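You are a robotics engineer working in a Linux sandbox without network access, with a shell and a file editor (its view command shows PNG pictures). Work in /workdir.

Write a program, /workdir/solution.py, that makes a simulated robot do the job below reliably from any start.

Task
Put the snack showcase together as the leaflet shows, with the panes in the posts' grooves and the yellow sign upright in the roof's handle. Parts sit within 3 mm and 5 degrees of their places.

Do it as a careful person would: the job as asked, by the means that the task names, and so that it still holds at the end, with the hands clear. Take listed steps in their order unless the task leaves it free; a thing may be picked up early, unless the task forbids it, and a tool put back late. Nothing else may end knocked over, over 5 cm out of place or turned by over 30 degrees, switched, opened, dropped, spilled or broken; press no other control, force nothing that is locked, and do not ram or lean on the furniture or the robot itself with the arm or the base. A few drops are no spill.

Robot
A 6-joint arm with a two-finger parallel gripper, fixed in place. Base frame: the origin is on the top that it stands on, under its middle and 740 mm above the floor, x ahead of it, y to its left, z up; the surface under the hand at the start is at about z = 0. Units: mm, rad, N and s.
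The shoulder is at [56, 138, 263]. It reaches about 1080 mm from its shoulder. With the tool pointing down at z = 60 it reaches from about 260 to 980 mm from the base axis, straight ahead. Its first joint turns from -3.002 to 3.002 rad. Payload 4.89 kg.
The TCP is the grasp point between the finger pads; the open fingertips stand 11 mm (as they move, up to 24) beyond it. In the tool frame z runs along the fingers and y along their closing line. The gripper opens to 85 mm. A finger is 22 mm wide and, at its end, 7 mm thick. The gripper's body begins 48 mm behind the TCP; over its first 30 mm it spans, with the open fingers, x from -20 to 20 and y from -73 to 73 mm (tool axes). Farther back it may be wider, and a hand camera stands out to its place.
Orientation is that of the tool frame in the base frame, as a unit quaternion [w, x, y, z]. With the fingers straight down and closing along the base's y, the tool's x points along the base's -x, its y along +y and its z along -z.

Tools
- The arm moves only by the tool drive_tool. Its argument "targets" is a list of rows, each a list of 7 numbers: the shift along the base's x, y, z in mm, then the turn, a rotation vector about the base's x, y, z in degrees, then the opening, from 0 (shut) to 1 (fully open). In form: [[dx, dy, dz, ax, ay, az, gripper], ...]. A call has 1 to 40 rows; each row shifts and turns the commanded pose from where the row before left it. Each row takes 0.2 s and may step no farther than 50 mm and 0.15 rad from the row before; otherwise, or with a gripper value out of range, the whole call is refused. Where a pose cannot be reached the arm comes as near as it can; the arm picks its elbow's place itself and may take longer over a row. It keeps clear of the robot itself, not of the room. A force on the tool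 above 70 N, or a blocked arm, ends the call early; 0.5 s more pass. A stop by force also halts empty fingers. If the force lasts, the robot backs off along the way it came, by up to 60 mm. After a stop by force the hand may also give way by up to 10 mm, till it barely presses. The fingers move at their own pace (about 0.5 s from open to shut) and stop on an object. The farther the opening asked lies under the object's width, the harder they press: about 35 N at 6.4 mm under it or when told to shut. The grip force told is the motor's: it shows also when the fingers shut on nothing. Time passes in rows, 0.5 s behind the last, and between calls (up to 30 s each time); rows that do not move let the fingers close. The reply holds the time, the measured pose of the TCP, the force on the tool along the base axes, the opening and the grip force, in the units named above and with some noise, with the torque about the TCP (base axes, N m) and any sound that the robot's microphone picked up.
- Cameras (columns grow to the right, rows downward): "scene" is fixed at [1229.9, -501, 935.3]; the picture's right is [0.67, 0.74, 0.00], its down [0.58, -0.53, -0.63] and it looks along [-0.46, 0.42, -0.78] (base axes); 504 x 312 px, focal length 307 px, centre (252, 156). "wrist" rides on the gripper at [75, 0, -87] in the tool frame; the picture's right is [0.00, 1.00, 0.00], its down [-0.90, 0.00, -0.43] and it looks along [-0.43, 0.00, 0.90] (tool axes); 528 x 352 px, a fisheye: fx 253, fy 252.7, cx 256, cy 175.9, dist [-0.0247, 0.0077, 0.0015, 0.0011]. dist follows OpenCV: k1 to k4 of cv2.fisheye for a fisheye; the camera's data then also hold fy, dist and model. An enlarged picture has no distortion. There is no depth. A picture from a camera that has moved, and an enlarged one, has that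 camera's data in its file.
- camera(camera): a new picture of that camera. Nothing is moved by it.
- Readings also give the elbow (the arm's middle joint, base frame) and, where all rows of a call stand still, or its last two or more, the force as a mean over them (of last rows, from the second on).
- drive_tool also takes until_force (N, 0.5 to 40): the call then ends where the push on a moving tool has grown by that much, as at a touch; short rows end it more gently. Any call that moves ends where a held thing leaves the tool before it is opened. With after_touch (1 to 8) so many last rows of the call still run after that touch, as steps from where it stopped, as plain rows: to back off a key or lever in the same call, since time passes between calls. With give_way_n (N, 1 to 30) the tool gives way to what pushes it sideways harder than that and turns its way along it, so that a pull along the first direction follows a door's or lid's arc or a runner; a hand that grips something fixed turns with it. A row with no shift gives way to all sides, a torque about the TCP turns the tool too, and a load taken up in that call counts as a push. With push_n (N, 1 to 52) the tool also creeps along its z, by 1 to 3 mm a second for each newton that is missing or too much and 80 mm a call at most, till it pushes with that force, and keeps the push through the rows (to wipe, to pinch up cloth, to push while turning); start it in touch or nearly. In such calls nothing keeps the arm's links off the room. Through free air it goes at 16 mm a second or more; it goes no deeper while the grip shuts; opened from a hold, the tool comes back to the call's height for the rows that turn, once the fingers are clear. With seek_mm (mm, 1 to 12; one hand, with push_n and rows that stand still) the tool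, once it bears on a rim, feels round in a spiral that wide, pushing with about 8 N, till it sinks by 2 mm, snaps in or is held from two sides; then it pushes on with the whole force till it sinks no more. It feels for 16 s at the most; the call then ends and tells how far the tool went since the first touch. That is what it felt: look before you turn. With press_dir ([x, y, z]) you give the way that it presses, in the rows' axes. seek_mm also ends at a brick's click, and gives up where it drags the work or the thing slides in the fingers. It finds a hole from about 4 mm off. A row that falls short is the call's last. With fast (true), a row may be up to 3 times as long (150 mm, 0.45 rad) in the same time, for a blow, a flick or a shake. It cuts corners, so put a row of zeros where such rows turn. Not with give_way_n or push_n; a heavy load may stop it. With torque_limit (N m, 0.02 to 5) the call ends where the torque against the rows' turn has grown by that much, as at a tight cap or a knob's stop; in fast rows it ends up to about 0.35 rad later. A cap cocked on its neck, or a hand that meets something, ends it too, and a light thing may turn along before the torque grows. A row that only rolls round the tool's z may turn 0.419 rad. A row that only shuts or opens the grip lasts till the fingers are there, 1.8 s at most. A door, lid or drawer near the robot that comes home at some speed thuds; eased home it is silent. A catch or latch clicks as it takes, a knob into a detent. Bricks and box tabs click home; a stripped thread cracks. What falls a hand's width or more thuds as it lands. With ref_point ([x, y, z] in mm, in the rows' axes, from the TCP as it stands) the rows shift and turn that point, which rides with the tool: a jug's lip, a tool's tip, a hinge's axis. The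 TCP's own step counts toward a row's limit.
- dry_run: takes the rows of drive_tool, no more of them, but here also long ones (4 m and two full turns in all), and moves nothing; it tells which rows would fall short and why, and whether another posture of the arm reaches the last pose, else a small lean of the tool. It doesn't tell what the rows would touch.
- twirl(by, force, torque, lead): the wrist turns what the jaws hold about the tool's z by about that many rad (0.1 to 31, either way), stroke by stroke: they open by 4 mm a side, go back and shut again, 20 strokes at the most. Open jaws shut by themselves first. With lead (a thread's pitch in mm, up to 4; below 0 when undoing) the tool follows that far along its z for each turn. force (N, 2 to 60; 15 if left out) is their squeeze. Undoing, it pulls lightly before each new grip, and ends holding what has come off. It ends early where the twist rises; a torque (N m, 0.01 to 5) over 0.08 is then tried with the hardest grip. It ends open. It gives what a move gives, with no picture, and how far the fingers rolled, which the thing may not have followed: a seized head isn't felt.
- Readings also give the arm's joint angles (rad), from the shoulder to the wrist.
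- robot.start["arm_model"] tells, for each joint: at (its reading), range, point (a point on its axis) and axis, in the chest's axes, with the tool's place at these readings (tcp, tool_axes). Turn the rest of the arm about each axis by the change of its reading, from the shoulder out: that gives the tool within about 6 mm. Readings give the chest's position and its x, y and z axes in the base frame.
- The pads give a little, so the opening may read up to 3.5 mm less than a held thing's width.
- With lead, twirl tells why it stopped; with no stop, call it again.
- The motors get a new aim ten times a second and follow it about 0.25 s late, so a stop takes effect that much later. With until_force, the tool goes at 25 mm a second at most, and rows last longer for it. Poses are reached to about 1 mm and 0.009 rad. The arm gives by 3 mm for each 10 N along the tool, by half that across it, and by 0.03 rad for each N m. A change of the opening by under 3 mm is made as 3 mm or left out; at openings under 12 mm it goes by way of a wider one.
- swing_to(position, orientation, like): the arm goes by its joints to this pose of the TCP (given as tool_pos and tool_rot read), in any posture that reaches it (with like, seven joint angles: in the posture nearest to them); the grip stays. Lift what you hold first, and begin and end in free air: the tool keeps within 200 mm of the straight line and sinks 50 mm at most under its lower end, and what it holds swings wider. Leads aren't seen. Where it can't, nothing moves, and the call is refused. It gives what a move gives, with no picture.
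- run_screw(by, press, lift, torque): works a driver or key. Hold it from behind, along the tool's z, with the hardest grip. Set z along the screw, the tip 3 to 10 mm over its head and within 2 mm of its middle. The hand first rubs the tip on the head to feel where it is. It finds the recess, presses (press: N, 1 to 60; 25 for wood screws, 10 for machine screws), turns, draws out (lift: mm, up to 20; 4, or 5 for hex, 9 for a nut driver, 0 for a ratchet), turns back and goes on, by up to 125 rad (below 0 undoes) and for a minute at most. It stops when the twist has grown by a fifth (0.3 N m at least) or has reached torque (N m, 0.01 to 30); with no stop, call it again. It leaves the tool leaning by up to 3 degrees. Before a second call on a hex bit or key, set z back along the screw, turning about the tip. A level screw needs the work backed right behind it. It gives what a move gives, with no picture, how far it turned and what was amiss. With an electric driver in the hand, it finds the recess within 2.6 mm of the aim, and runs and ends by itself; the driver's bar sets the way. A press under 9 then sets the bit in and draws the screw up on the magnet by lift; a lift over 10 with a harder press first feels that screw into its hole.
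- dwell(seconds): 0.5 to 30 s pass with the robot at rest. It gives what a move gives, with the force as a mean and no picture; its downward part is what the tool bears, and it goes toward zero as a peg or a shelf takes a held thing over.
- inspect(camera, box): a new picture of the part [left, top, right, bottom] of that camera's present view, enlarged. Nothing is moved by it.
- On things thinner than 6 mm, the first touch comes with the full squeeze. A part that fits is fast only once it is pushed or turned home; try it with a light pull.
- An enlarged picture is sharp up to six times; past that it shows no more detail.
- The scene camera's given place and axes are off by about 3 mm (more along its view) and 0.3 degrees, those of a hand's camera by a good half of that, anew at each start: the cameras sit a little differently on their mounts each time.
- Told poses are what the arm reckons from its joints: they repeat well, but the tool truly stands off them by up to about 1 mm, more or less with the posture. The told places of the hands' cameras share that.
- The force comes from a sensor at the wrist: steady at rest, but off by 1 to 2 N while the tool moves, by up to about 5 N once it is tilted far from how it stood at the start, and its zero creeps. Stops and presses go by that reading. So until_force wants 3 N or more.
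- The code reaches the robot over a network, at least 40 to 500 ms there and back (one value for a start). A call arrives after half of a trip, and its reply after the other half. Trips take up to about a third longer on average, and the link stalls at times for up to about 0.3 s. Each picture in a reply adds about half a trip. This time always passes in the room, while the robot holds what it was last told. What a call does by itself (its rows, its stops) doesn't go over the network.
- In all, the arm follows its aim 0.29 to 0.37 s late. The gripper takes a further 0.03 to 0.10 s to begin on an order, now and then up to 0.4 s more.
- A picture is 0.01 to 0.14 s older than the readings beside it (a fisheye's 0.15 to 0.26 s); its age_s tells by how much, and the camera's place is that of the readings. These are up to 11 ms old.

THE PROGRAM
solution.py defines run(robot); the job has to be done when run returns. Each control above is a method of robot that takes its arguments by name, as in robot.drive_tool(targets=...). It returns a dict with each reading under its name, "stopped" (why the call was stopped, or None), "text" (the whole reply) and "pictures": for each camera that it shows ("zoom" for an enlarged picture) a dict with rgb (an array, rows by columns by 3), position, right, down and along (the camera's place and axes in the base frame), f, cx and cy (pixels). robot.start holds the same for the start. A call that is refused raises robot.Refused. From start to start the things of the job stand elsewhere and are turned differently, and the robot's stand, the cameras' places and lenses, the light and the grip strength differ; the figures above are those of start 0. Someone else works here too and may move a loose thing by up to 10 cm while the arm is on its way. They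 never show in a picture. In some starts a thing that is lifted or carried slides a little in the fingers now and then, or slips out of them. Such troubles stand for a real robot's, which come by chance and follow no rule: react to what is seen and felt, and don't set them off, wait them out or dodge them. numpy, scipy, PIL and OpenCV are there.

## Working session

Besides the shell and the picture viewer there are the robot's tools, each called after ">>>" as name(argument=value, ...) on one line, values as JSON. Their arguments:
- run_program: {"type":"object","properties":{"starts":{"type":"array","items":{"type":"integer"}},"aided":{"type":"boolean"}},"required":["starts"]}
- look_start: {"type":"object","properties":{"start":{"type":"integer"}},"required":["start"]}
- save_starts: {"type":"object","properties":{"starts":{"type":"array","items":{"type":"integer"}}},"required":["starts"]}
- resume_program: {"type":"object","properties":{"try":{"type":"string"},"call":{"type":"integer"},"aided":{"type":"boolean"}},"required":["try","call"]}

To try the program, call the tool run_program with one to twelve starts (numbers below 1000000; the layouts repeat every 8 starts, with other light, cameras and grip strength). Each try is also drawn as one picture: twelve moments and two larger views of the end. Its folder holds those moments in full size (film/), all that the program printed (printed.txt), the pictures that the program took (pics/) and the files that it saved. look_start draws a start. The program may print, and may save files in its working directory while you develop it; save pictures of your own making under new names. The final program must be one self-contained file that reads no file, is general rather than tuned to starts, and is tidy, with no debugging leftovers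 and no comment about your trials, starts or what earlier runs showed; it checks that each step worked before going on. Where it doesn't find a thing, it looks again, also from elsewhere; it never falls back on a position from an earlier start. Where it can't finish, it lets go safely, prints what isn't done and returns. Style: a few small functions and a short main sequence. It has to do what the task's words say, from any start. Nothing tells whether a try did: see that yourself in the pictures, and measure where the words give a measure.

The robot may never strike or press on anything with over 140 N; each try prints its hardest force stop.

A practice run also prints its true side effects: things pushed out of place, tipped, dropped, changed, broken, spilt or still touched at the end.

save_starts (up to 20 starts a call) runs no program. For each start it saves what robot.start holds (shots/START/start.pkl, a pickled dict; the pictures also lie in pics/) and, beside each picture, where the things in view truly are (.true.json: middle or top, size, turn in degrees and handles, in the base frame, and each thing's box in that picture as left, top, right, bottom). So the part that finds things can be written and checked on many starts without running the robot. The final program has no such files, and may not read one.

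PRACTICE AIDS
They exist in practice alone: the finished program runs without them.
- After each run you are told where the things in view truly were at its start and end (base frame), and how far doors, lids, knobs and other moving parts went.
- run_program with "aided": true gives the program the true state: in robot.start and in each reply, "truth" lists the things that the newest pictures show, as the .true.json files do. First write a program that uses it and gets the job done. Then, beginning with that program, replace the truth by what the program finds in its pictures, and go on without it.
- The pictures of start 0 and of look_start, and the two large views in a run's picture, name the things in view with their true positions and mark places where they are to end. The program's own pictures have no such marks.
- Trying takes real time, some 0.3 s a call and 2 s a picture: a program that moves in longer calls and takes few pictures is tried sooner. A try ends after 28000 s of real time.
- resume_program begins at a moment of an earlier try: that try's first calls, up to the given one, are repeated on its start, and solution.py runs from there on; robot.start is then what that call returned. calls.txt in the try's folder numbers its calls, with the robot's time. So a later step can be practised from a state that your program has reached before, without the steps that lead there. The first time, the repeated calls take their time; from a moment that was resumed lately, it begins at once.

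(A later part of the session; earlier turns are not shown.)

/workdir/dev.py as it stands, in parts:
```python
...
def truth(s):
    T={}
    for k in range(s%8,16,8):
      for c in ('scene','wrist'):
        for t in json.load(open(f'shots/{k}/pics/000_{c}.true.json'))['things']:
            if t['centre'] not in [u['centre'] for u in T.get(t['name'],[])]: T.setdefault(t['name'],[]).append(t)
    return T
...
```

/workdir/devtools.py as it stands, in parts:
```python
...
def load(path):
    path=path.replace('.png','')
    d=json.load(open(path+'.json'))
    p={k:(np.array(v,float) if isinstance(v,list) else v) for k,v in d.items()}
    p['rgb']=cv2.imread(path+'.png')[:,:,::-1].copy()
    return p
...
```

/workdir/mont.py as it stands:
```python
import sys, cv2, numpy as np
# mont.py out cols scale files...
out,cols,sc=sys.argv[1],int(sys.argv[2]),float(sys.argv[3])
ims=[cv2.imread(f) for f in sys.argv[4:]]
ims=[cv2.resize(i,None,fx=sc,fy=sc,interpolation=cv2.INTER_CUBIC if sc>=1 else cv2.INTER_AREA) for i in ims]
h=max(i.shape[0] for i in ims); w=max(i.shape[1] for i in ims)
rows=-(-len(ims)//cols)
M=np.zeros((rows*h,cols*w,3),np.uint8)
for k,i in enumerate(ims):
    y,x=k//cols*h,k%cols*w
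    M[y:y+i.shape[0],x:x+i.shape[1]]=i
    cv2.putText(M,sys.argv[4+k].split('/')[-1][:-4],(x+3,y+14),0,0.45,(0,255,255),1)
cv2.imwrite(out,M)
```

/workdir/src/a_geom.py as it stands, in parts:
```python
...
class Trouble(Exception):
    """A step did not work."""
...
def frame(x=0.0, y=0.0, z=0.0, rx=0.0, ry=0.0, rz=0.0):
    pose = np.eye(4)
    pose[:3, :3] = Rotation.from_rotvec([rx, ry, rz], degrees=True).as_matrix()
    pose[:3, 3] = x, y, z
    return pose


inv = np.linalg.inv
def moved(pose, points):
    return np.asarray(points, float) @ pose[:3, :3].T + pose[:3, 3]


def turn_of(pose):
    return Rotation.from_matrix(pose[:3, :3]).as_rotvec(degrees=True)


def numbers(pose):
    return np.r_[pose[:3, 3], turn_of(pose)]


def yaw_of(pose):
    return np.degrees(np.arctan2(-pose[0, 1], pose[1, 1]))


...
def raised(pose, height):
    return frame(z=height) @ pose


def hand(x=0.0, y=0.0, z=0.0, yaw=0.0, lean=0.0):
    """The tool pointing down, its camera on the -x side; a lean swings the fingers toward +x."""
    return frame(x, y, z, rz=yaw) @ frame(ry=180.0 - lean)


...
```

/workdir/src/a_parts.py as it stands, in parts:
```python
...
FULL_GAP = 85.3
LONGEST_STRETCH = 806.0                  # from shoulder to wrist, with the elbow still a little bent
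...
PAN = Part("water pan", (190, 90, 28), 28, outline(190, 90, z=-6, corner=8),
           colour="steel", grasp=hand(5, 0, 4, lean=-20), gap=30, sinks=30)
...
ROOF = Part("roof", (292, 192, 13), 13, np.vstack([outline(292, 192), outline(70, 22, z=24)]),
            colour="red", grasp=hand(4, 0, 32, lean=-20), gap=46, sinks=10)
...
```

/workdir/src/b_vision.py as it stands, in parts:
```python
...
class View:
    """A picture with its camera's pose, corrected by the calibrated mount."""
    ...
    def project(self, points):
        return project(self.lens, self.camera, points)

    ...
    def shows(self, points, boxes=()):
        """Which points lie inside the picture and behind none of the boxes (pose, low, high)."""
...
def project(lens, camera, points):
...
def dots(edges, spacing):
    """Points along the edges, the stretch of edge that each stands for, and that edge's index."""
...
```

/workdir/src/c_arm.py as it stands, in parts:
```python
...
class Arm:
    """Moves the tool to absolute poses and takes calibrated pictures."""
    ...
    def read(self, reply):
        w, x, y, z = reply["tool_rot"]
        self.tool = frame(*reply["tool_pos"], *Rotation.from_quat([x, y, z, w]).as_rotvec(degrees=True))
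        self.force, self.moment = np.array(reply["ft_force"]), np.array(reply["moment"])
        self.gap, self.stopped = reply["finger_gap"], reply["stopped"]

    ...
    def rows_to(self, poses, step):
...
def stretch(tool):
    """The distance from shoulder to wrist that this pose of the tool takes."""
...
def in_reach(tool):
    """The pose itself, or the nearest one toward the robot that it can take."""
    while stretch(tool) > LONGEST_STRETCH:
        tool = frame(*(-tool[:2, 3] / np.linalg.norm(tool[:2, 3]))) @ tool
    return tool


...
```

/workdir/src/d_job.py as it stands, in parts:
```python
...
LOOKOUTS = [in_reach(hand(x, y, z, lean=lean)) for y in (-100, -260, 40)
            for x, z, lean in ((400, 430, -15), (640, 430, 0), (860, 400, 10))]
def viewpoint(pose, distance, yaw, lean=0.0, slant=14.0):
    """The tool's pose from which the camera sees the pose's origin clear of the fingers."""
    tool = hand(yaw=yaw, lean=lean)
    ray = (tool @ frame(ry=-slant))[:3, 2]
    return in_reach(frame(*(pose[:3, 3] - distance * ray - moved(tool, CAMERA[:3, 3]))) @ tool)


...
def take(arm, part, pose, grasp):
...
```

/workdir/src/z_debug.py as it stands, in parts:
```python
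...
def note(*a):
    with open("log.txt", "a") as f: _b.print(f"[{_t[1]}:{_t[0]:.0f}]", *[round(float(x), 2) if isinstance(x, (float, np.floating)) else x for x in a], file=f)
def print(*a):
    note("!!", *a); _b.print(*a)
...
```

View /workdir/tmp/m.png

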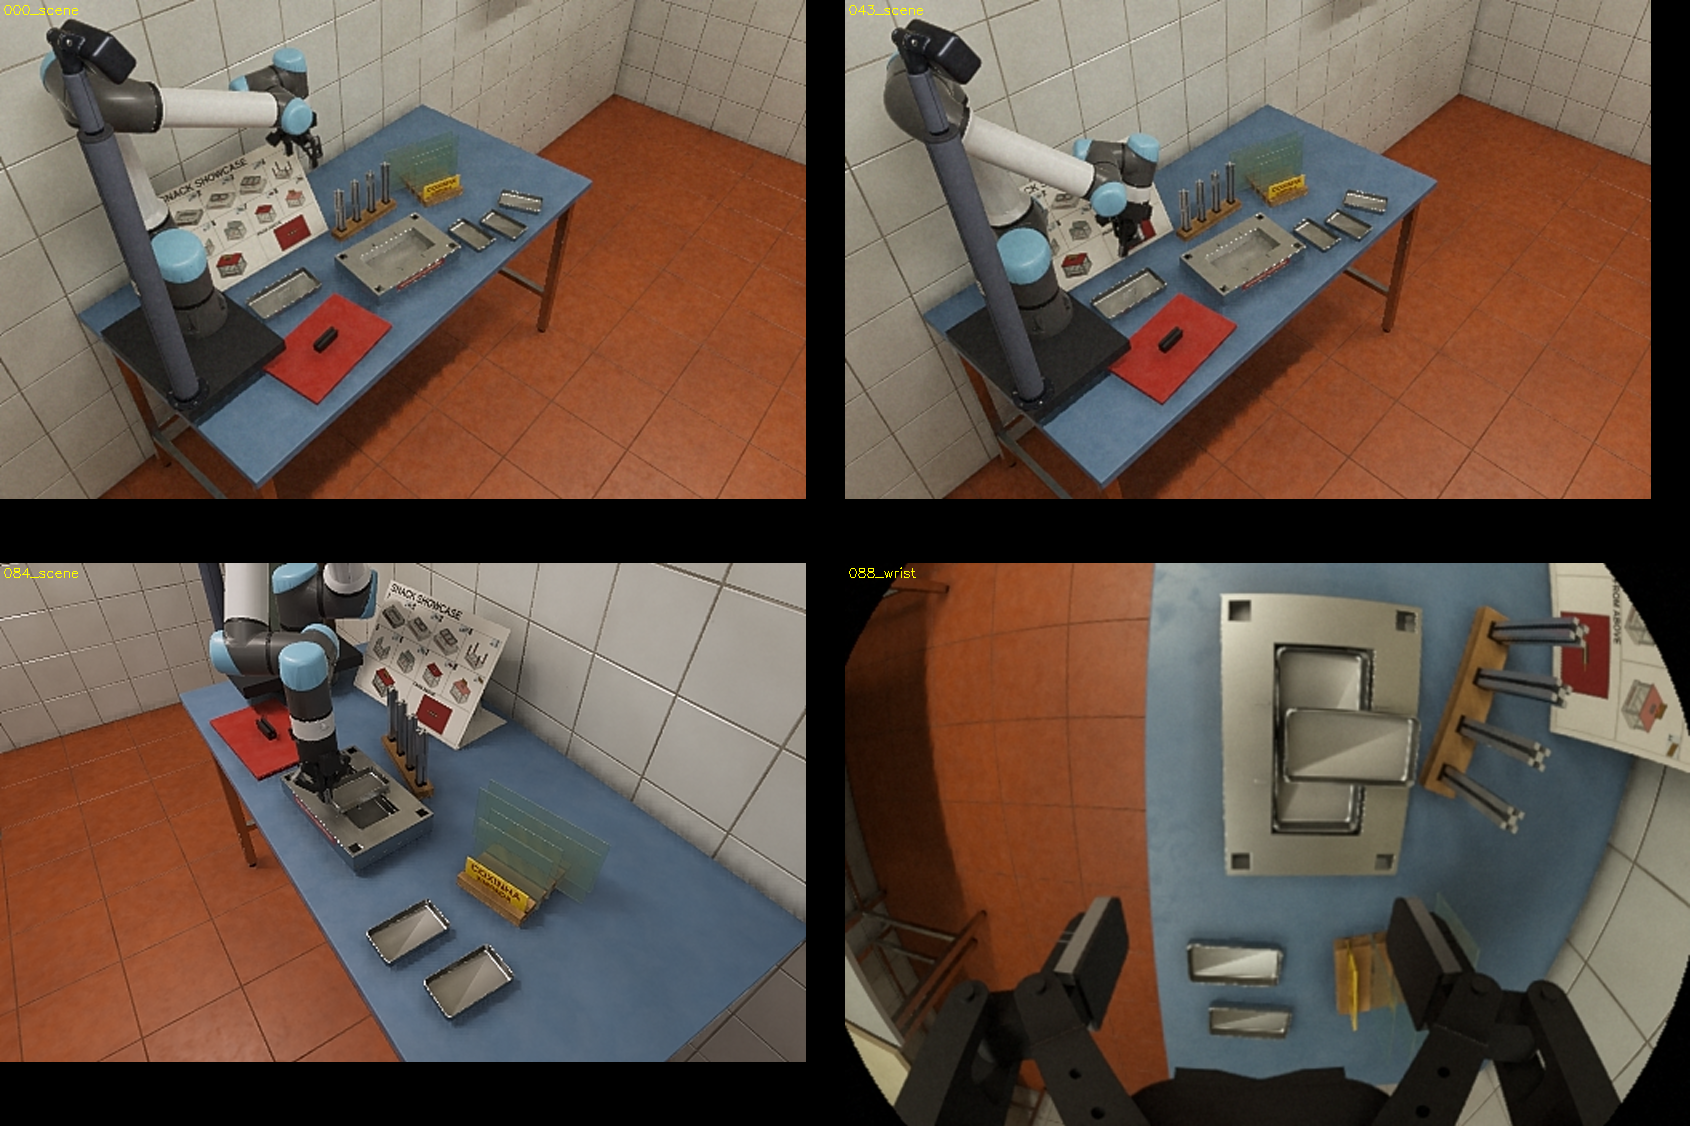

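```bash
cd /workdir && awk -F'[][:]' '$2>=84 && $2<=118' runs/017_start27/log.txt | cut -c1-150; echo; awk -F'[][:]' '$2>=255 && $2<=330' runs/017_start27/log.txt | cut -c1-150; python3 -c "
import pickle,pprint
s=pickle.load(open('shots/0/start.pkl','rb')); print(list(s)); pprint.pprint(s['arm_model'],width=170,compact=True)"
```

```text
['stopped', 'text', 't', 'tool_pos', 'tool_rot', 'ft_force', 'moment', 'finger_gap', 'gripper_force', 'joint angles', 'elbow', 'chest position', 'chest axes', 'pictures', 'arm_model']
{'at': [0.03176, 0.11519, 0.0, 1.8415, 1.95686, 1.5708, 0.03159],
 'axis': [[0.0, 0.0, 1.0], [-0.0318, 0.9995, 0.0], [0.0, 0.0, 0.0], [-0.0318, 0.9995, 0.0], [0.0318, -0.9995, 0.0], [-0.9995, -0.0318, 0.0], [0.0, 0.0001, -1.0]],
 'point': [[60.0, 0.0, 0.0], [55.6, 137.9, 0.0], [55.6, 137.9, 0.0], [108.6, 8.6, 422.2], [471.6, 20.1, 274.6], [467.5, 147.0, 274.6], [567.5, 150.2, 174.6]],
 'range': [[-2.96706, 2.96706], [-1.65806, 1.95477], [0.0, 0.0], [0.03491, 2.86234], [-1.15192, 4.76475], [-2.96706, 2.96706], [-3.05433, 3.05433]],
 'slides': [False, False, False, False, False, False, False],
 'tcp': [567.5, 150.2, 32.6],
 'tool_axes': [[-1.0, -0.0002, 0.0], [-0.0002, 1.0, 0.0001], [0.0, 0.0001, -1.0]]}awk: fatal: invalid regexp: invalid character class name: /[][:]/
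awk: fatal: invalid regexp: invalid character class name: /[][:]/
```

```bash
cd /workdir && cat > lg.py <<'E'
import sys,re
d,a,b=sys.argv[1],int(sys.argv[2]),int(sys.argv[3]); w=int(sys.argv[4]) if len(sys.argv)>4 else 140
for l in open(f'runs/{d}/log.txt'):
    m=re.match(r'\[(\d+):',l)
    if m and a<=int(m[1])<=b: print(re.sub(r'\s+',' ',l)[:w])
E
python3 lg.py 017_start27 100 118; echo; python3 lg.py 017_start27 255 330
```

```text
[101:174] base [-0.55 0.25 0.41 0. 0. 0.1 ] 1.0 
[102:174] fit20 n=5 [ 535.16 -131.97 125.59] 0.21 d [-0.18 -0.01 0.55 0.01 0.04 -0.26] sup 0.98 
[102:174] hold tray [-0.18 -0.01 0.55 0.01 0.04 -0.26] 0.98 [ 0.5 -0.8 -0.7] [0.06 0.08 0.01] 
[109:186] lower tray True [ 1. -0.05 0.48 0.57 -0.08 -0.49] [ 1.2 -1.1 1.5] [0.19 0.11 0.01] 
[114:194] fit21 n=4 [537.39 -68.59 72.75] -0.66 d [ 2.49 -0.94 0.75 0.37 0.34 -0.5 ] sup 0.92 
[114:194] placed tray [ 2.49 -0.94 0.75 0.37 0.34 -0.5 ] 0.92 
[118:201] fit22 n=4 [1031.5 -200.77 20.05] -7.56 d [ 0. -4.8 0.05 -0.05 0.27 -1.56] sup 0.88 

[256:430] fit47 n=4 [961.99 54.1 27.61] -30.46 d [-0.53 -0.16 1.61 0.04 0.26 -0.02] sup 0.80 
[258:432] fit48 n=8 [943.43 22.64 133.06] -30.33 d [-0.05 -3.52 0.06 -1.65 0.02 0.13] sup 0.85 
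[261:436] fit49 n=10 [944.28 23.7 132.97] -28.56 d [ 0.15 -2.18 -0.03 -0.41 -0.01 1.9 ] sup 0.40 
[264:441] grab short pane 4.1 [ 0.2 -1. -0.3] 
[267:449] base [ 0.05 -0.55 0.28 0. -0. 0.04] 1.0 
[269:449] sheet short pane [ 482.76 -67.03 325.75 -116.12 116.68 20.62] [ -1.34 0. -4.84 -0. -159.68 -0. ] 
[273:463] lower short pane True [ 0.18 -0.08 -0.1 -0.24 0.03 0.12] [ 0.5 -0.7 0.9] [0.13 0.12 0.01] 
[278:470] fit50 n=8 [483.72 -64.98 179.46] 89.98 d [ 2.52 -0.51 0.46 0. 0.09 0.14] sup 0.68 
[278:470] placed short pane [ 2.52 -0.51 0.46 0. 0.09 0.14] 0.68 
[280:476] fit51 n=4 [969.8 65.99 27.66] -30.2 d [ 0.71 14.21 1.66 0.19 0.42 0.25] sup 0.82 
[282:478] fit52 n=8 [971.79 69.54 132.67] -30.14 d [-0.06 4.07 -0.33 -0.19 0.28 0.06] sup 0.46 
[284:480] fit53 n=8 [954.7 40.64 132.65] -30.14 d [-0.3 3.5 -0.35 -0.91 -0. 0.07] sup 0.60 
[287:484] fit54 n=10 [949.55 37.23 132.74] -28.54 d [-3.04 -2.05 -0.26 0.01 0.11 1.67] sup 0.25 
[294:494] !! short pane: the fingers met something 
[294:494] at [953.3 38.4 152.6] gap 15.9 F [ 0.6 -1.3 0.5] stopped in row 4: the force on the tool changed by as much as was asked; the comm
[301:501] fit55 n=4 [967.15 60.71 25.71] -30.18 d [ 0.36 -5.9 -0.29 0.15 0.1 0.02] sup 0.95 
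[303:503] fit56 n=8 [964.22 56.44 132.95] -30.18 d [-0.39 -5.16 -0.05 2.35 -0.09 -0. ] sup 0.57 
[306:507] fit57 n=10 [963.44 59.05 133.12] -29.24 d [-2.38 -3.3 0.12 0.27 -0.11 0.94] sup 0.29 
[313:518] !! short pane: the fingers met something 
[313:518] at [966.9 61.1 154.6] gap 15.7 F [0.7 0.1 5.2] stopped in row 4: the force on the tool changed by as much as was asked; the comman
[320:525] fit58 n=4 [969.7 67.51 26.34] -30.27 d [-1.22 7.16 0.34 0.21 0.24 -0.09] sup 0.92 
[322:527] fit59 n=8 [958.11 42.47 132.85] -30.4 d [ 2.61 5.53 -0.15 -0.87 -0.65 -0.12] sup 0.55 
[325:532] fit60 n=10 [953.7 35.33 133.29] -28.57 d [-0.21 -2.85 0.29 0.12 -0.01 1.71] sup 0.28 
[330:540] grab short pane 0.0 [ 1.3 -0.7 0.7] 
[330:540] !! short pane: the fingers shut on nothing 
[330:540] at [955.2 37.8 127.7] gap 0.0 F [ 1.3 -0.7 0.7] None 
```

```bash
cd /workdir && R=runs/017_start27; python3 mont.py tmp/m.png 3 0.75 $R/fit047.jpg $R/fit048.jpg $R/fit051.jpg $R/fit055.jpg $R/fit020.jpg $R/fit021.jpg; for s in 2{0..7}; do grep -m1 -A1 -E '\] base \[' runs/017_start$s/log.txt | tail -1 | cut -c1-120; done; cat shots/*/pics/*.true.json | grep -o '"name": "pane stand[^}]*}' | head -3
```

```text
[17:39]   fit6 n=4 [928.89  -7.4   24.5 ] -18.88 d [ 0.07  5.91 -1.5  -0.05 -0.17 -0.88] sup 0.97
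[17:33]   fit6 n=4 [929.45  13.01  25.76] 13.47 d [ 2.14 -1.56 -0.24  0.04 -0.01 -0.53] sup 0.97
[17:37]   fit6 n=4 [873.47  -8.45  25.71] -24.25 d [ 0.98 -1.17 -0.29 -0.05  0.12 -2.25] sup 1.00
[17:35]   fit6 n=4 [894.79  53.58  24.72] 35.34 d [ 5.14  0.85 -1.28 -0.01 -0.12  1.34] sup 1.00
[17:33]   fit6 n=4 [952.23  64.79  25.73] -26.14 d [ 1.2   0.35 -0.27 -0.07  0.14 -0.14] sup 0.94
[17:29]   fit6 n=4 [890.57 -40.38  26.14] -3.39 d [-0.31 -3.39  0.14  0.    0.12 -1.39] sup 1.00
[17:38]   fit6 n=4 [962.47 -22.76  25.89] -8.66 d [ 5.51  0.2  -0.11  0.    0.21  1.34] sup 0.94
[17:34]   fit6 n=4 [962.52  53.97  26.4 ] -30.43 d [-1.3   7.3   0.4  -0.01  0.17 -0.43] sup 0.90
```

View /workdir/tmp/m.png

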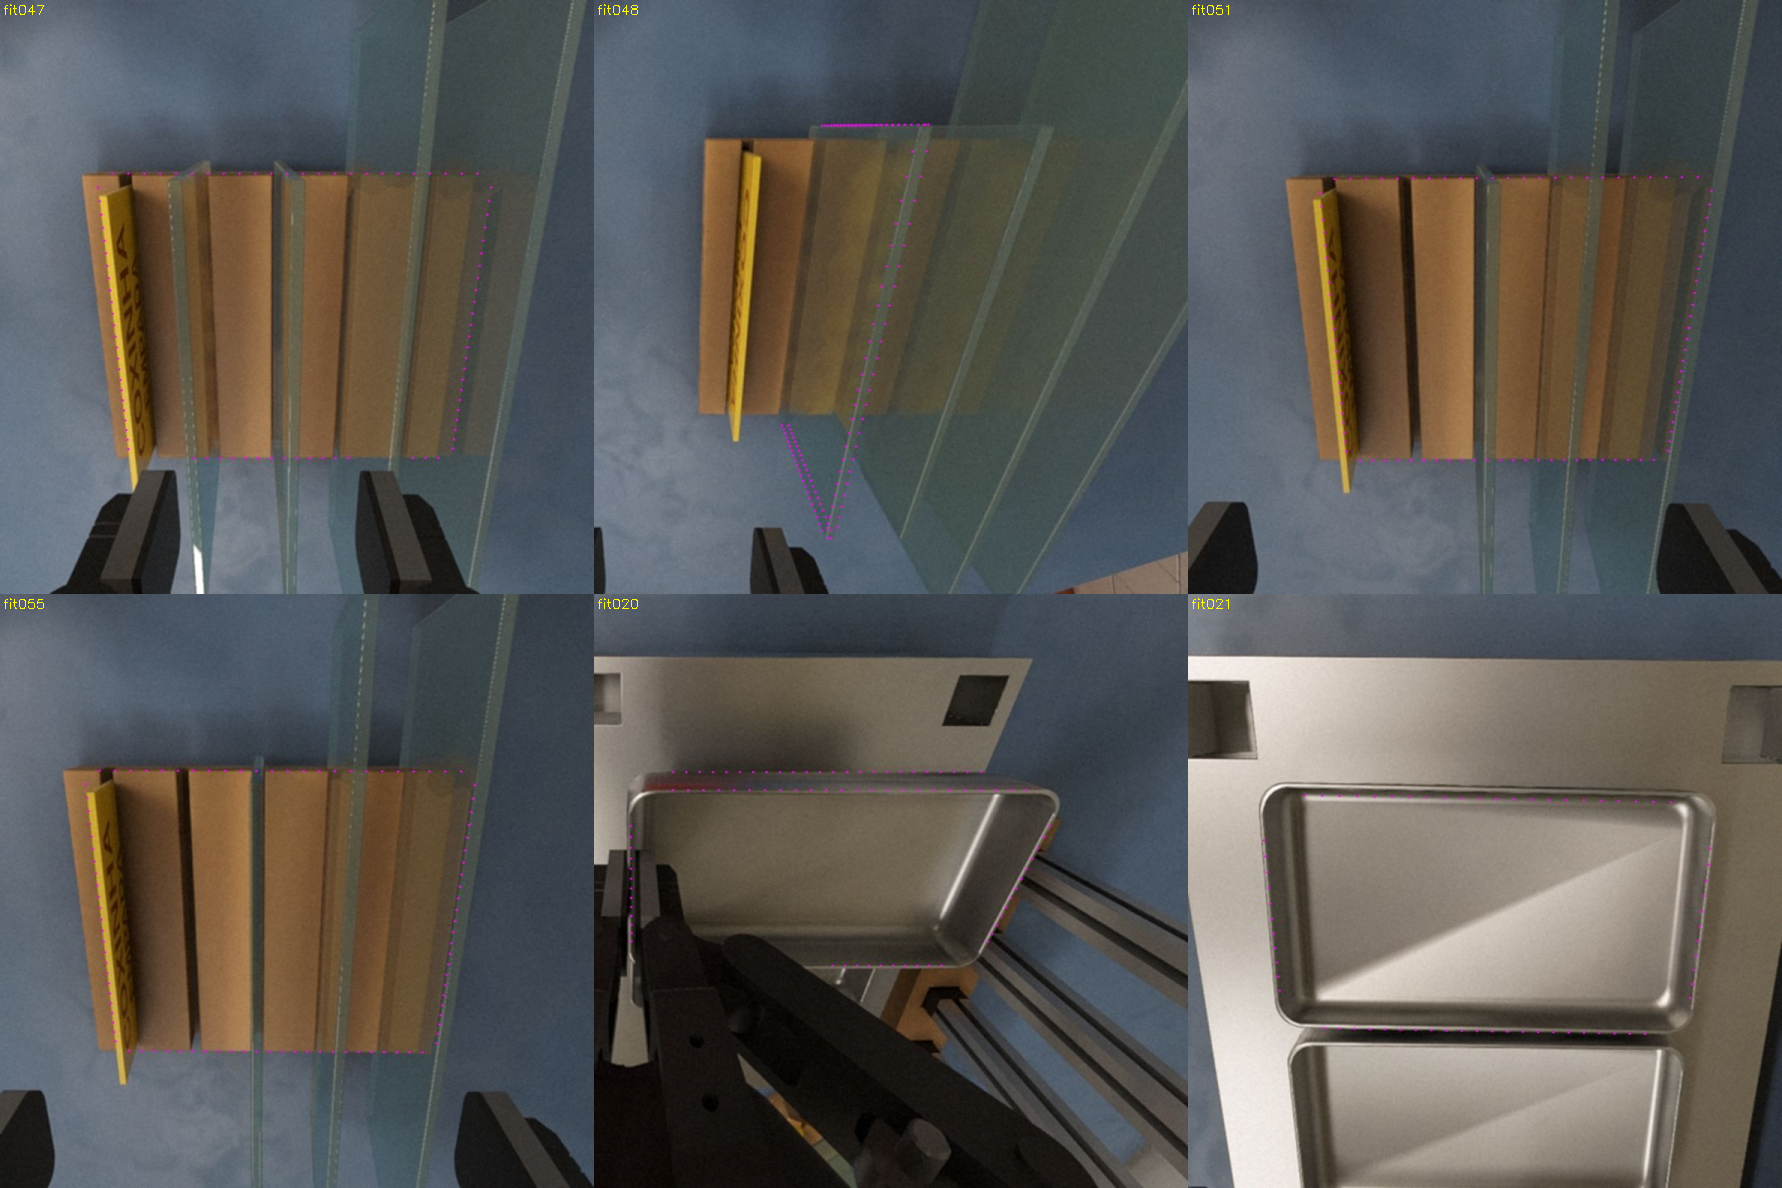

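```bash
cd /workdir
cat > tmp/ik.py <<'E'
exec(open('dev.py').read()); exec(open('src/c_arm.py').read()); exec(open('src/d_job.py').read())
def ik(tool):
    W=moved(tool,(0,0,-242))-(60,0,263); z=tool[:3,2]
    j1=np.arctan2(W[1],W[0])-np.arcsin(134/np.hypot(*W[:2]))
    a=np.array([np.cos(j1),np.sin(j1),0]); s=np.array([-a[1],a[0],0]); l=np.cross(z,s); l/=np.linalg.norm(l)
    P=W-100*l; px,pz=P@a,P[2]; r=np.hypot(px,pz)
    j3=np.arccos(np.clip((r*r-425**2-392**2)/(2*425*392),-1,1)); j2=np.arctan2(px,pz)-np.arctan2(392*np.sin(j3),425+392*np.cos(j3))
    j4=j2+j3-np.arctan2(-l[2],l@a); j5=np.arccos(z@s); j6=np.arctan2(tool[:3,0]@np.cross(l,z),-tool[:3,0]@l)
    ey=425*np.sin(j2)*a[1]+138*s[1]
    return np.array([j1,j2,j3,j4,j5,j6]),r,ey,pz+263
def Q(p,q): w,x,y,z=q; return frame(*p,*Rotation.from_quat([x,y,z,w]).as_rotvec(degrees=True))
if __name__=='__main__':
    for t in (Q([923.3,-405.1,77.5],[0.526,0.773,-0.292,0.202]),Q([303.9,-34.2,250.5],[-0.095,0.056,0.994,0.005]),Q([919.4,-358.3,63.2],[0.172,0.052,0.984,-0.008])): print(ik(t),stretch(t))
    print('lookouts',[(round(ik(t)[2]),round(ik(t)[1])) for t in LOOKOUTS])
    for s in range(8):
        T=truth(s); o=[]
        for part,n in ((PAN,'water pan'),(ROOF,'showcase roof')):
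            t=T[n][0]; p=frame(*t['centre'][:2],part.rests,rz=t['yaw'])
            v=viewpoint(p,max(150+.65*max(part.size[:2]),182+125-p[2,3]),yaw_of(p),-20,22)
            o+=[round(ik(v)[2]),round(ik(raised(p@part.grasp,200))[2]),round(ik(raised(p@part.grasp,60))[2])]
        print(s,o)
    class A: pass
    for tray,shift in ((frame(1040,-283,20,rz=22),np.array([-120,-15.,0])),(frame(1055,-252,20,rz=-13),np.array([-120,-45.,0]))):
        outward=np.degrees(np.arctan2(tray[1,3],tray[0,3])); heading=np.clip(np.degrees(np.arctan2(-shift[1],-shift[0])),outward+12,outward+40); pull=shift/np.linalg.norm(shift)
        hook=frame(*(tray[:3,3]+10*pull-(0,0,13)))@hand(yaw=heading-180,lean=-40)@frame(11,0,-24)
        arm=A(); arm.tool=LOOKOUTS[2]; end=in_reach(raised(hook,30)); print('hook',numbers(end)[:3],heading,yaw_of(end))
        rows=Arm.rows_to(arm,[raised(end,170),end],45); t=arm.tool.copy()
        for k,r in enumerate(rows):
            t[:3,3]+=r[:3]; t[:3,:3]=Rotation.from_rotvec(r[3:],degrees=True).as_matrix()@t[:3,:3]
            if k%4==0 or k>len(rows)-7: j,rr,ey,wz=ik(t); print(k,t[:3,3].round(),j,round(rr),round(wz))
E
python3 tmp/ik.py
```

```text
(array([-0.36,  1.68,  0.2 ,  2.61,  2.63,  3.06]), np.float64(813.0761059118092), np.float64(-18.95954174440206), np.float64(98.69060902811538)) 813.2494181574802
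(array([-0.61, -0.52,  2.42,  1.74,  1.66, -0.49]), np.float64(290.45822822050786), np.float64(233.28140585267585), np.float64(504.7891970427087)) 292.6243945298112
(array([-0.58,  1.18,  0.83,  2.32,  1.41, -0.45]), np.float64(747.08531286232), np.float64(-99.80526218134608), np.float64(260.42491625552015)) 748.207554435419
lookouts [(168, 516), (95, 625), (52, 746), (113, 553), (35, 663), (-24, 779), (159, 513), (124, 620), (105, 741)]
0 [133, 141, 120, 181, 202, 90]
1 [177, 204, 139, 170, 188, 64]
2 [188, 220, 139, 166, 183, 65]
3 [148, 161, 129, 189, 209, 86]
4 [165, 195, 115, 147, 160, 31]
5 [174, 203, 127, 175, 192, 58]
6 [164, 188, 128, 134, 149, 35]
7 [212, 250, 149, 151, 167, 45]
hook [1023.13 -285.11   62.46] 7.125016348901798 -172.8749836510982
0 [ 864. -105.  396.] [-0.31  0.7   0.79  1.64  1.54 -0.22] 754 620
4 [ 885. -128.  375.] [-0.31  0.89  0.47  1.4   1.58  0.14] 794 612
8 [ 872. -149.  350.] [-0.36  0.97  0.35  1.25  1.53  0.54] 804 599
12 [ 872. -173.  323.] [-0.43  1.01  0.35  1.23  1.39  0.95] 805 572
16 [ 908. -203.  296.] [-0.49  1.07  0.35  1.34  1.21  1.38] 805 528
20 [ 968. -239.  270.] [-0.52  1.15  0.35  1.63  1.08  1.86] 805 468
24 [1009. -269.  247.] [-0.53  1.14  0.52  2.08  1.09  2.34] 790 402
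27 [1023. -285.  232.] [-0.52  1.14  0.63  2.36  1.18  2.62] 777 362
28 [1023. -285.  203.] [-0.52  1.17  0.65  2.41  1.18  2.62] 774 333
29 [1023. -285.  167.] [-0.52  1.21  0.67  2.47  1.18  2.62] 771 296
30 [1023. -285.  128.] [-0.52  1.25  0.68  2.52  1.18  2.62] 771 258
31 [1023. -285.   92.] [-0.52  1.3   0.67  2.57  1.18  2.62] 772 221
32 [1023. -285.   62.] [-0.52  1.35  0.65  2.59  1.18  2.62] 774 192
hook [1039.08 -257.97   62.46] 20.556045219583467 -159.44395478041653
0 [ 865. -104.  395.] [-0.3   0.7   0.79  1.63  1.54 -0.22] 755 620
4 [ 889. -126.  373.] [-0.31  0.93  0.4   1.36  1.58  0.15] 800 611
8 [ 871. -144.  346.] [-0.36  0.98  0.34  1.23  1.51  0.55] 805 595
12 [ 874. -165.  316.] [-0.43  1.02  0.34  1.21  1.36  0.95] 805 565
16 [ 915. -193.  287.] [-0.49  1.08  0.35  1.35  1.16  1.37] 805 516
20 [ 981. -225.  260.] [-0.52  1.17  0.35  1.66  1.03  1.85] 805 451
24 [1034. -254.  237.] [-0.51  1.25  0.36  2.04  1.04  2.31] 804 384
25 [1039. -258.  232.] [-0.51  1.24  0.42  2.15  1.06  2.41] 799 370
26 [1039. -258.  203.] [-0.51  1.25  0.46  2.21  1.06  2.41] 796 341
27 [1039. -258.  167.] [-0.51  1.29  0.48  2.27  1.06  2.41] 793 305
28 [1039. -258.  128.] [-0.51  1.33  0.5   2.32  1.06  2.41] 792 266
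29 [1039. -258.   92.] [-0.51  1.38  0.49  2.36  1.06  2.41] 793 229
30 [1039. -258.   62.] [-0.51  1.42  0.47  2.39  1.06  2.41] 795 200
```

```bash
cd /workdir && python3 lg.py 017_start20 90 122 200; sed -n '94,122p' runs/017_start20/calls.txt | tr '\n' ';'
```

```text
[91:188] fit18 n=4 [ 515.53 -165.68 72.09] -9.2 d [ 1.06 -1.6 0.09 2.24 -0.52 -0.29] sup 0.94 
[91:188] placed tray [ 1.06 -1.6 0.09 2.24 -0.52 -0.29] 0.94 
[95:197] fit19 n=4 [1039.03 -282.51 19.89] 21.34 d [ 1.13 0.15 -0.11 -0.11 0.27 3.34] sup 1.00 
[99:210] short [1000.8 -254.9 240.2] [1022.34 -279.69 62.46] 
[100:211] short [1002.9 -254.2 230.3] [1022.34 -279.69 62.46] 
[100:211] !! tray: the arm fell short 
[100:211] at [1002.9 -254.2 230.3] gap 0.0 F [-1.5 -0.6 1.2] None 
[107:224] fit20 n=4 [1039.09 -283.17 19.75] 21.34 d [-0.19 -0.64 -0.25 -0.13 0.3 -0. ] sup 1.00 
[121:303] reply: t: 303.1 | tool_pos: [923.3, -405.1, 77.5] | tool_rot: [0.526, 0.773, -0.292, 0.202] | ft_force: [-0.3, -1.2, 1.1] | moment: [0.11, 0.03, 0.13] | finger_gap: 0.0 | gripper_force: 23.3
[122:305] short [ 910.3 -396. 126.9] [ 931.3 -405.1 127.5] 
94 196.9 s drive_tool;95 197.3 s inspect;96 200.8 s drive_tool;97 201.1 s camera;98 203.7 s drive_tool;99 209.9 s drive_tool;100 211.1 s drive_tool;101 211.6 s camera;102 212.1 s camera;103 214.0 s drive_tool;104 215.9 s drive_tool;105 217.8 s drive_tool;106 223.7 s drive_tool;107 224.2 s inspect;108 227.6 s drive_tool;109 228.0 s camera;110 230.6 s drive_tool;111 238.9 s drive_tool;112 252.1 s drive_tool;113 261.2 s drive_tool;114 270.4 s drive_tool;115 274.2 s drive_tool;116 275.9 s drive_tool;117 285.2 s drive_tool;118 289.6 s drive_tool;119 291.4 s drive_tool;120 293.0 s drive_tool;121 303.1 s drive_tool;122 305.2 s drive_tool;
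```

```bash
cd /workdir && for s in 20 21 22 24 25 27; do grep -B1 'hold tray' runs/017_start$s/log.txt | grep fit | awk -v s=$s '{print s,$2,$NF}' | tr '\n' ' '; done; echo; python3 mont.py tmp/m.png 3 0.75 runs/017_start20/fit017.jpg runs/017_start22/fit017.jpg runs/017_start25/fit024.jpg runs/017_start24/fit023.jpg runs/017_start29/fit012.jpg runs/017_start21/fit032.jpg; grep -B1 'hold post' runs/017_start21/log.txt | grep fit | cut -c1-20
```

```text
20 fit13 0.95 20 fit17 0.71 21 fit13 0.88 21 fit17 0.92 21 fit22 0.80 22 fit13 0.93 22 fit17 0.78 24 fit13 0.97 24 fit17 0.96 24 fit22 0.70 25 fit13 0.99 25 fit17 0.99 25 fit22 0.68 27 fit13 0.92 27 fit20 0.98 27 fit25 0.77 
[156:278]   fit27 n=
[180:314]   fit32 n=
[193:329]   fit33 n=
[221:384]   fit38 n=
[246:421]   fit43 n=
```

View /workdir/tmp/m.png

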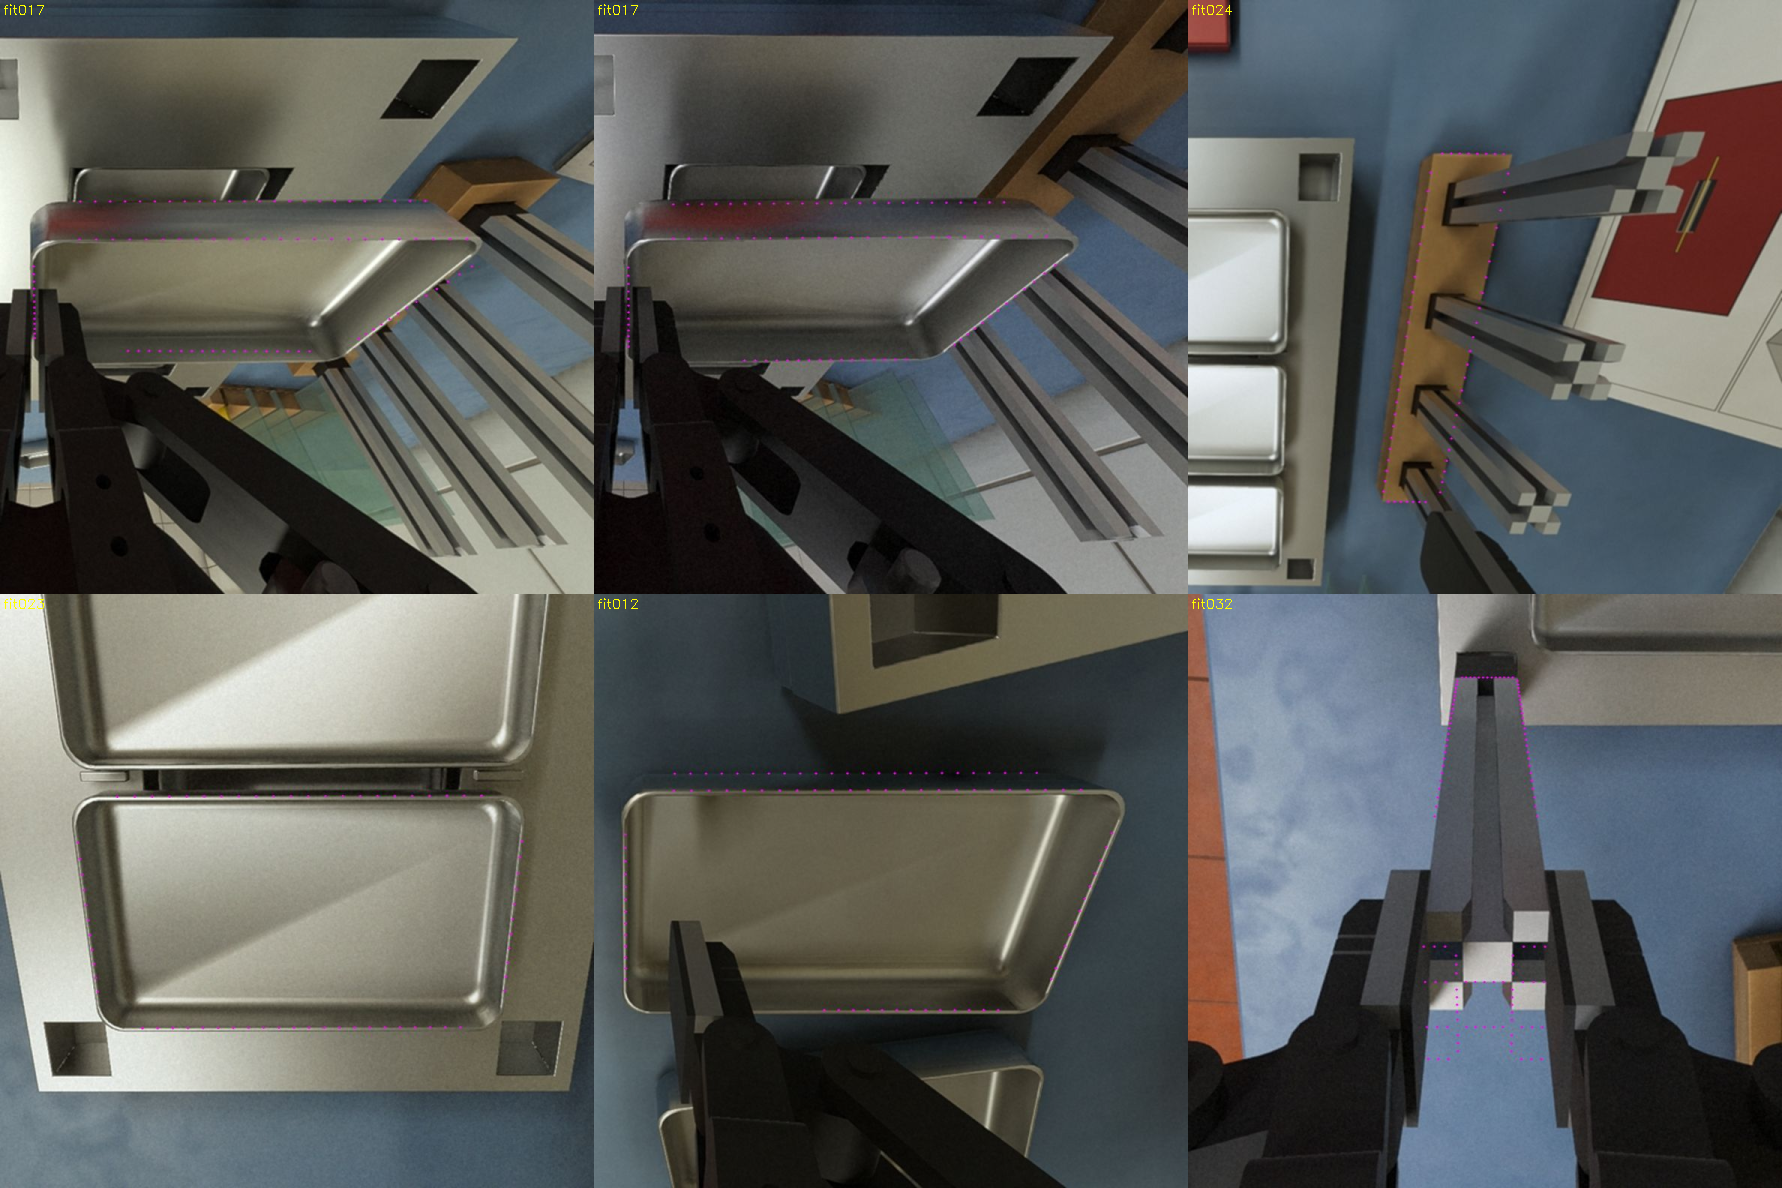

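```bash
cd /workdir && cat > src/c_arm.py <<'E'
# ---------------------------------------------------------------- the arm

def posture(tool):
    """The arm's swivel, its upper arm's pitch and its stretch from shoulder to wrist for a pose of the tool."""
    wrist = moved(tool, (0, 0, -242)) - (60, 0, 263)
    swivel = np.degrees(np.arctan2(wrist[1], wrist[0]) - np.arcsin(min(134 / np.hypot(*wrist[:2]), 1)))
    link = np.cross(tool[:3, 2], frame(rz=swivel)[:3, 1])
    x, _, z = moved(frame(rz=-swivel), wrist - 100 * link / np.linalg.norm(link))
    stretch = np.hypot(x, z)
    bend = np.arccos(min((425 ** 2 + stretch ** 2 - 392 ** 2) / (850 * stretch), 1))
    return swivel, np.degrees(np.arctan2(x, z) - bend), stretch


def reachable(tool):
    return posture(tool)[2] < LONGEST_STRETCH


def in_reach(tool):
    """The pose itself, or the nearest one that neither overstretches the arm nor leans it back to the wall."""
    outward = tool[:2, 3] / np.linalg.norm(tool[:2, 3])
    while not reachable(tool):
        tool = frame(*-outward) @ tool
    while posture(tool)[1] < -FARTHEST_BACK:
        tool = frame(*outward) @ tool
    return tool


def heading(tool):
    """The tool's yaw, counted the way round that the wrist can turn."""
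    swivel = posture(tool)[0]
    return swivel + (yaw_of(tool) - swivel + 180) % 360 - 180


def path(start, end, step):
    """Poses from start to end, about a step apart, gently begun and ended."""
    yaws = heading(start), heading(end)
    tilts = [turn_of(frame(rz=-yaw) @ pose @ inv(hand())) for yaw, pose in zip(yaws, (start, end))]
    angle = np.hypot(yaws[1] - yaws[0], np.linalg.norm(tilts[1] - tilts[0]))
    count = int(np.ceil(1.15 * max(apart(start, end) / step, angle / min(7.5, step / 4), 1e-3)))
    for k in np.arange(1, count + 1) / count:
        share = 0.7 * k + 0.3 * k * k * (3 - 2 * k)
        place, yaw, tilt = (a + (b - a) * share for a, b in ((start[:3, 3], end[:3, 3]), yaws, tilts))
        yield in_reach(frame(*place, rz=yaw) @ frame(0, 0, 0, *tilt) @ hand())


class Arm:
    """Moves the tool to absolute poses and takes calibrated pictures."""

    def __init__(self, robot):
        self.robot, self.opening = robot, 1.0
        self.held, self.hold = None, None    # the part in the fingers and its pose in the tool's frame
        self.skyline = 182.0                 # the top of the tallest thing that the hand passes over
        self.mount = np.eye(4)
        self.read(robot.start)

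    def read(self, reply):
        w, x, y, z = reply["tool_rot"]
        self.tool = frame(*reply["tool_pos"], *Rotation.from_quat([x, y, z, w]).as_rotvec(degrees=True))
        self.force, self.moment = np.array(reply["ft_force"]), np.array(reply["moment"])
        self.gap, self.stopped = reply["finger_gap"], reply["stopped"]

    def drive(self, rows, **options):
        self.read(self.robot.drive_tool(targets=[[*map(float, row), self.opening] for row in rows], **options))
        if self.held and self.gap < 1:
            self.held = None
            raise Slip("it slipped out of the fingers")

    def follow(self, poses, step, rest=0, **options):
        """Moves by way of each pose; tells whether the tool got to the last."""
        way = [self.tool]
        for pose in poses:
            way += path(way[-1], pose, step)
        way += [way[-1]] * rest
        for first in range(0, len(way) - 1, 40):
            piece = way[first:first + 41]
            self.drive([[*(b[:3, 3] - a[:3, 3]), *turn_of(b @ inv(a))] for a, b in zip(piece, piece[1:])], **options)
            if self.stopped or apart(self.tool, piece[-1]) > 6:
                note("   short", numbers(self.tool)[:3], numbers(piece[-1])[:3]) if not self.stopped else 0
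                return False
        return True

    def go(self, *poses, step=45.0, rest=0):
        """Through free air, by way of each pose."""
        if not self.follow(poses, step, rest) and not self.stopped:
            self.follow(poses[-1:], step, rest)
        if self.stopped or apart(self.tool, in_reach(poses[-1])) > 20:
            raise Trouble(f"the arm did not get there ({self.stopped or 'out of reach'})")

    def feel(self, *poses, force=5.0, step=4.0):
        """Slowly by way of each pose; tells whether the tool touched something first."""
        return not self.follow(poses, step, until_force=force)

    def settle(self, pose, points=((0, 0, 0),)):
        """Brings these points of the tool exactly to their places; a short run-up frees sticking joints."""
        for within in np.linspace(0.35, 0.9, 8):
            errors = np.abs(moved(pose, points) - moved(self.tool, points)).max(0)
            if np.all(errors < (within, within, 1.5)):
                return
            self.go(frame(z=6, rz=0.2) @ pose, pose, step=16, rest=1)

    def grip(self, gap):
        self.opening = float(gap / FULL_GAP)
        self.drive([[0] * 6] * 2)

    def seek(self):
        """Feels round for the opening that the held part has missed."""
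        self.drive([[0] * 6] * 2, push_n=9, seek_mm=4, press_dir=[0, 0, -1])

    def look(self, edges=None, margin=20):
        """A picture from the hand, enlarged round these edges if any are given."""
        if edges is None:
            picture = self.robot.camera(camera="wrist")["pictures"]["wrist"]
        else:
            whole = View(self.robot.start["pictures"]["wrist"], self.mount, self.gap, self.tool)
            points = dots(edges, 5)[0]
            seen = whole.shows(points)
            if not seen.any():
                raise Trouble("it is out of view")
            pixels, limit = whole.project(points[seen]), np.array(whole.image.shape[1::-1]) - 1
            low = np.clip(pixels.min(0) - margin, 0, limit - 60)
            high = np.clip(pixels.max(0) + margin, low + 40, limit)
            picture = self.robot.inspect(camera="wrist", box=[int(value) for value in (*low, *high)])["pictures"]["zoom"]
        view = View(picture, self.mount, self.gap)
        self.tool = view.tool if edges is None else self.tool
        return view


def travel(arm, tool):
    """Up, across with the hand and its load above the skyline, and down to the pose."""
    lowest = np.array([(0, 0, 24), (95, 0, -65)])
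    if arm.held:
        lowest = np.vstack([lowest, moved(arm.hold, arm.held.corners)])
    way = [tool]
    if np.linalg.norm(tool[:2, 3] - arm.tool[:2, 3]) > 25 or abs(heading(tool) - heading(arm.tool)) > 15:
        shortfalls = [(pose, arm.skyline + 15 - moved(pose, lowest)[:, 2].min()) for pose in (arm.tool, tool)]
        way = [raised(pose, shortfall) for pose, shortfall in shortfalls if shortfall > 0] + way
    arm.go(*way, step=35 if arm.held else 45, rest=2)


E
python3 - <<'E'
import json,glob,numpy as np
# is a zoom picture's camera pose that of the tool, or is it a virtual camera turned toward the box?
for f in sorted(glob.glob('/workdir/runs/017_start24/pics/*.json'))[2:8]:
    d=json.load(open(f)); print(f[-14:],{k:np.round(v,3).tolist() for k,v in d.items() if k in('position','along','f','cx','cy','age_s')})
E
```

```text
003_wrist.json {'position': [564.3, -100.5, 516.4], 'along': [0.43, -0.0, -0.903], 'f': 253.0, 'cx': 256.0, 'cy': 175.9, 'age_s': 0.198}
/006_zoom.json {'position': [520.7, -114.2, 382.8], 'along': [0.432, -0.013, -0.902], 'f': 430.5, 'cx': 269.1, 'cy': 398.1, 'age_s': 0.202}
/008_zoom.json {'position': [599.2, -195.0, 343.4], 'along': [0.016, 0.426, -0.904], 'f': 353.3, 'cx': 265.0, 'cy': 372.9, 'age_s': 0.2}
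/011_zoom.json {'position': [514.8, -118.6, 401.5], 'along': [0.426, -0.018, -0.905], 'f': 466.6, 'cx': 263.8, 'cy': 417.1, 'age_s': 0.208}
/013_zoom.json {'position': [604.9, -48.8, 342.9], 'along': [-0.019, -0.432, -0.901], 'f': 350.1, 'cx': 268.8, 'cy': 375.9, 'age_s': 0.212}
/016_zoom.json {'position': [606.7, 22.7, 303.2], 'along': [-0.013, -0.428, -0.904], 'f': 489.8, 'cx': 266.5, 'cy': 164.1, 'age_s': 0.219}
```

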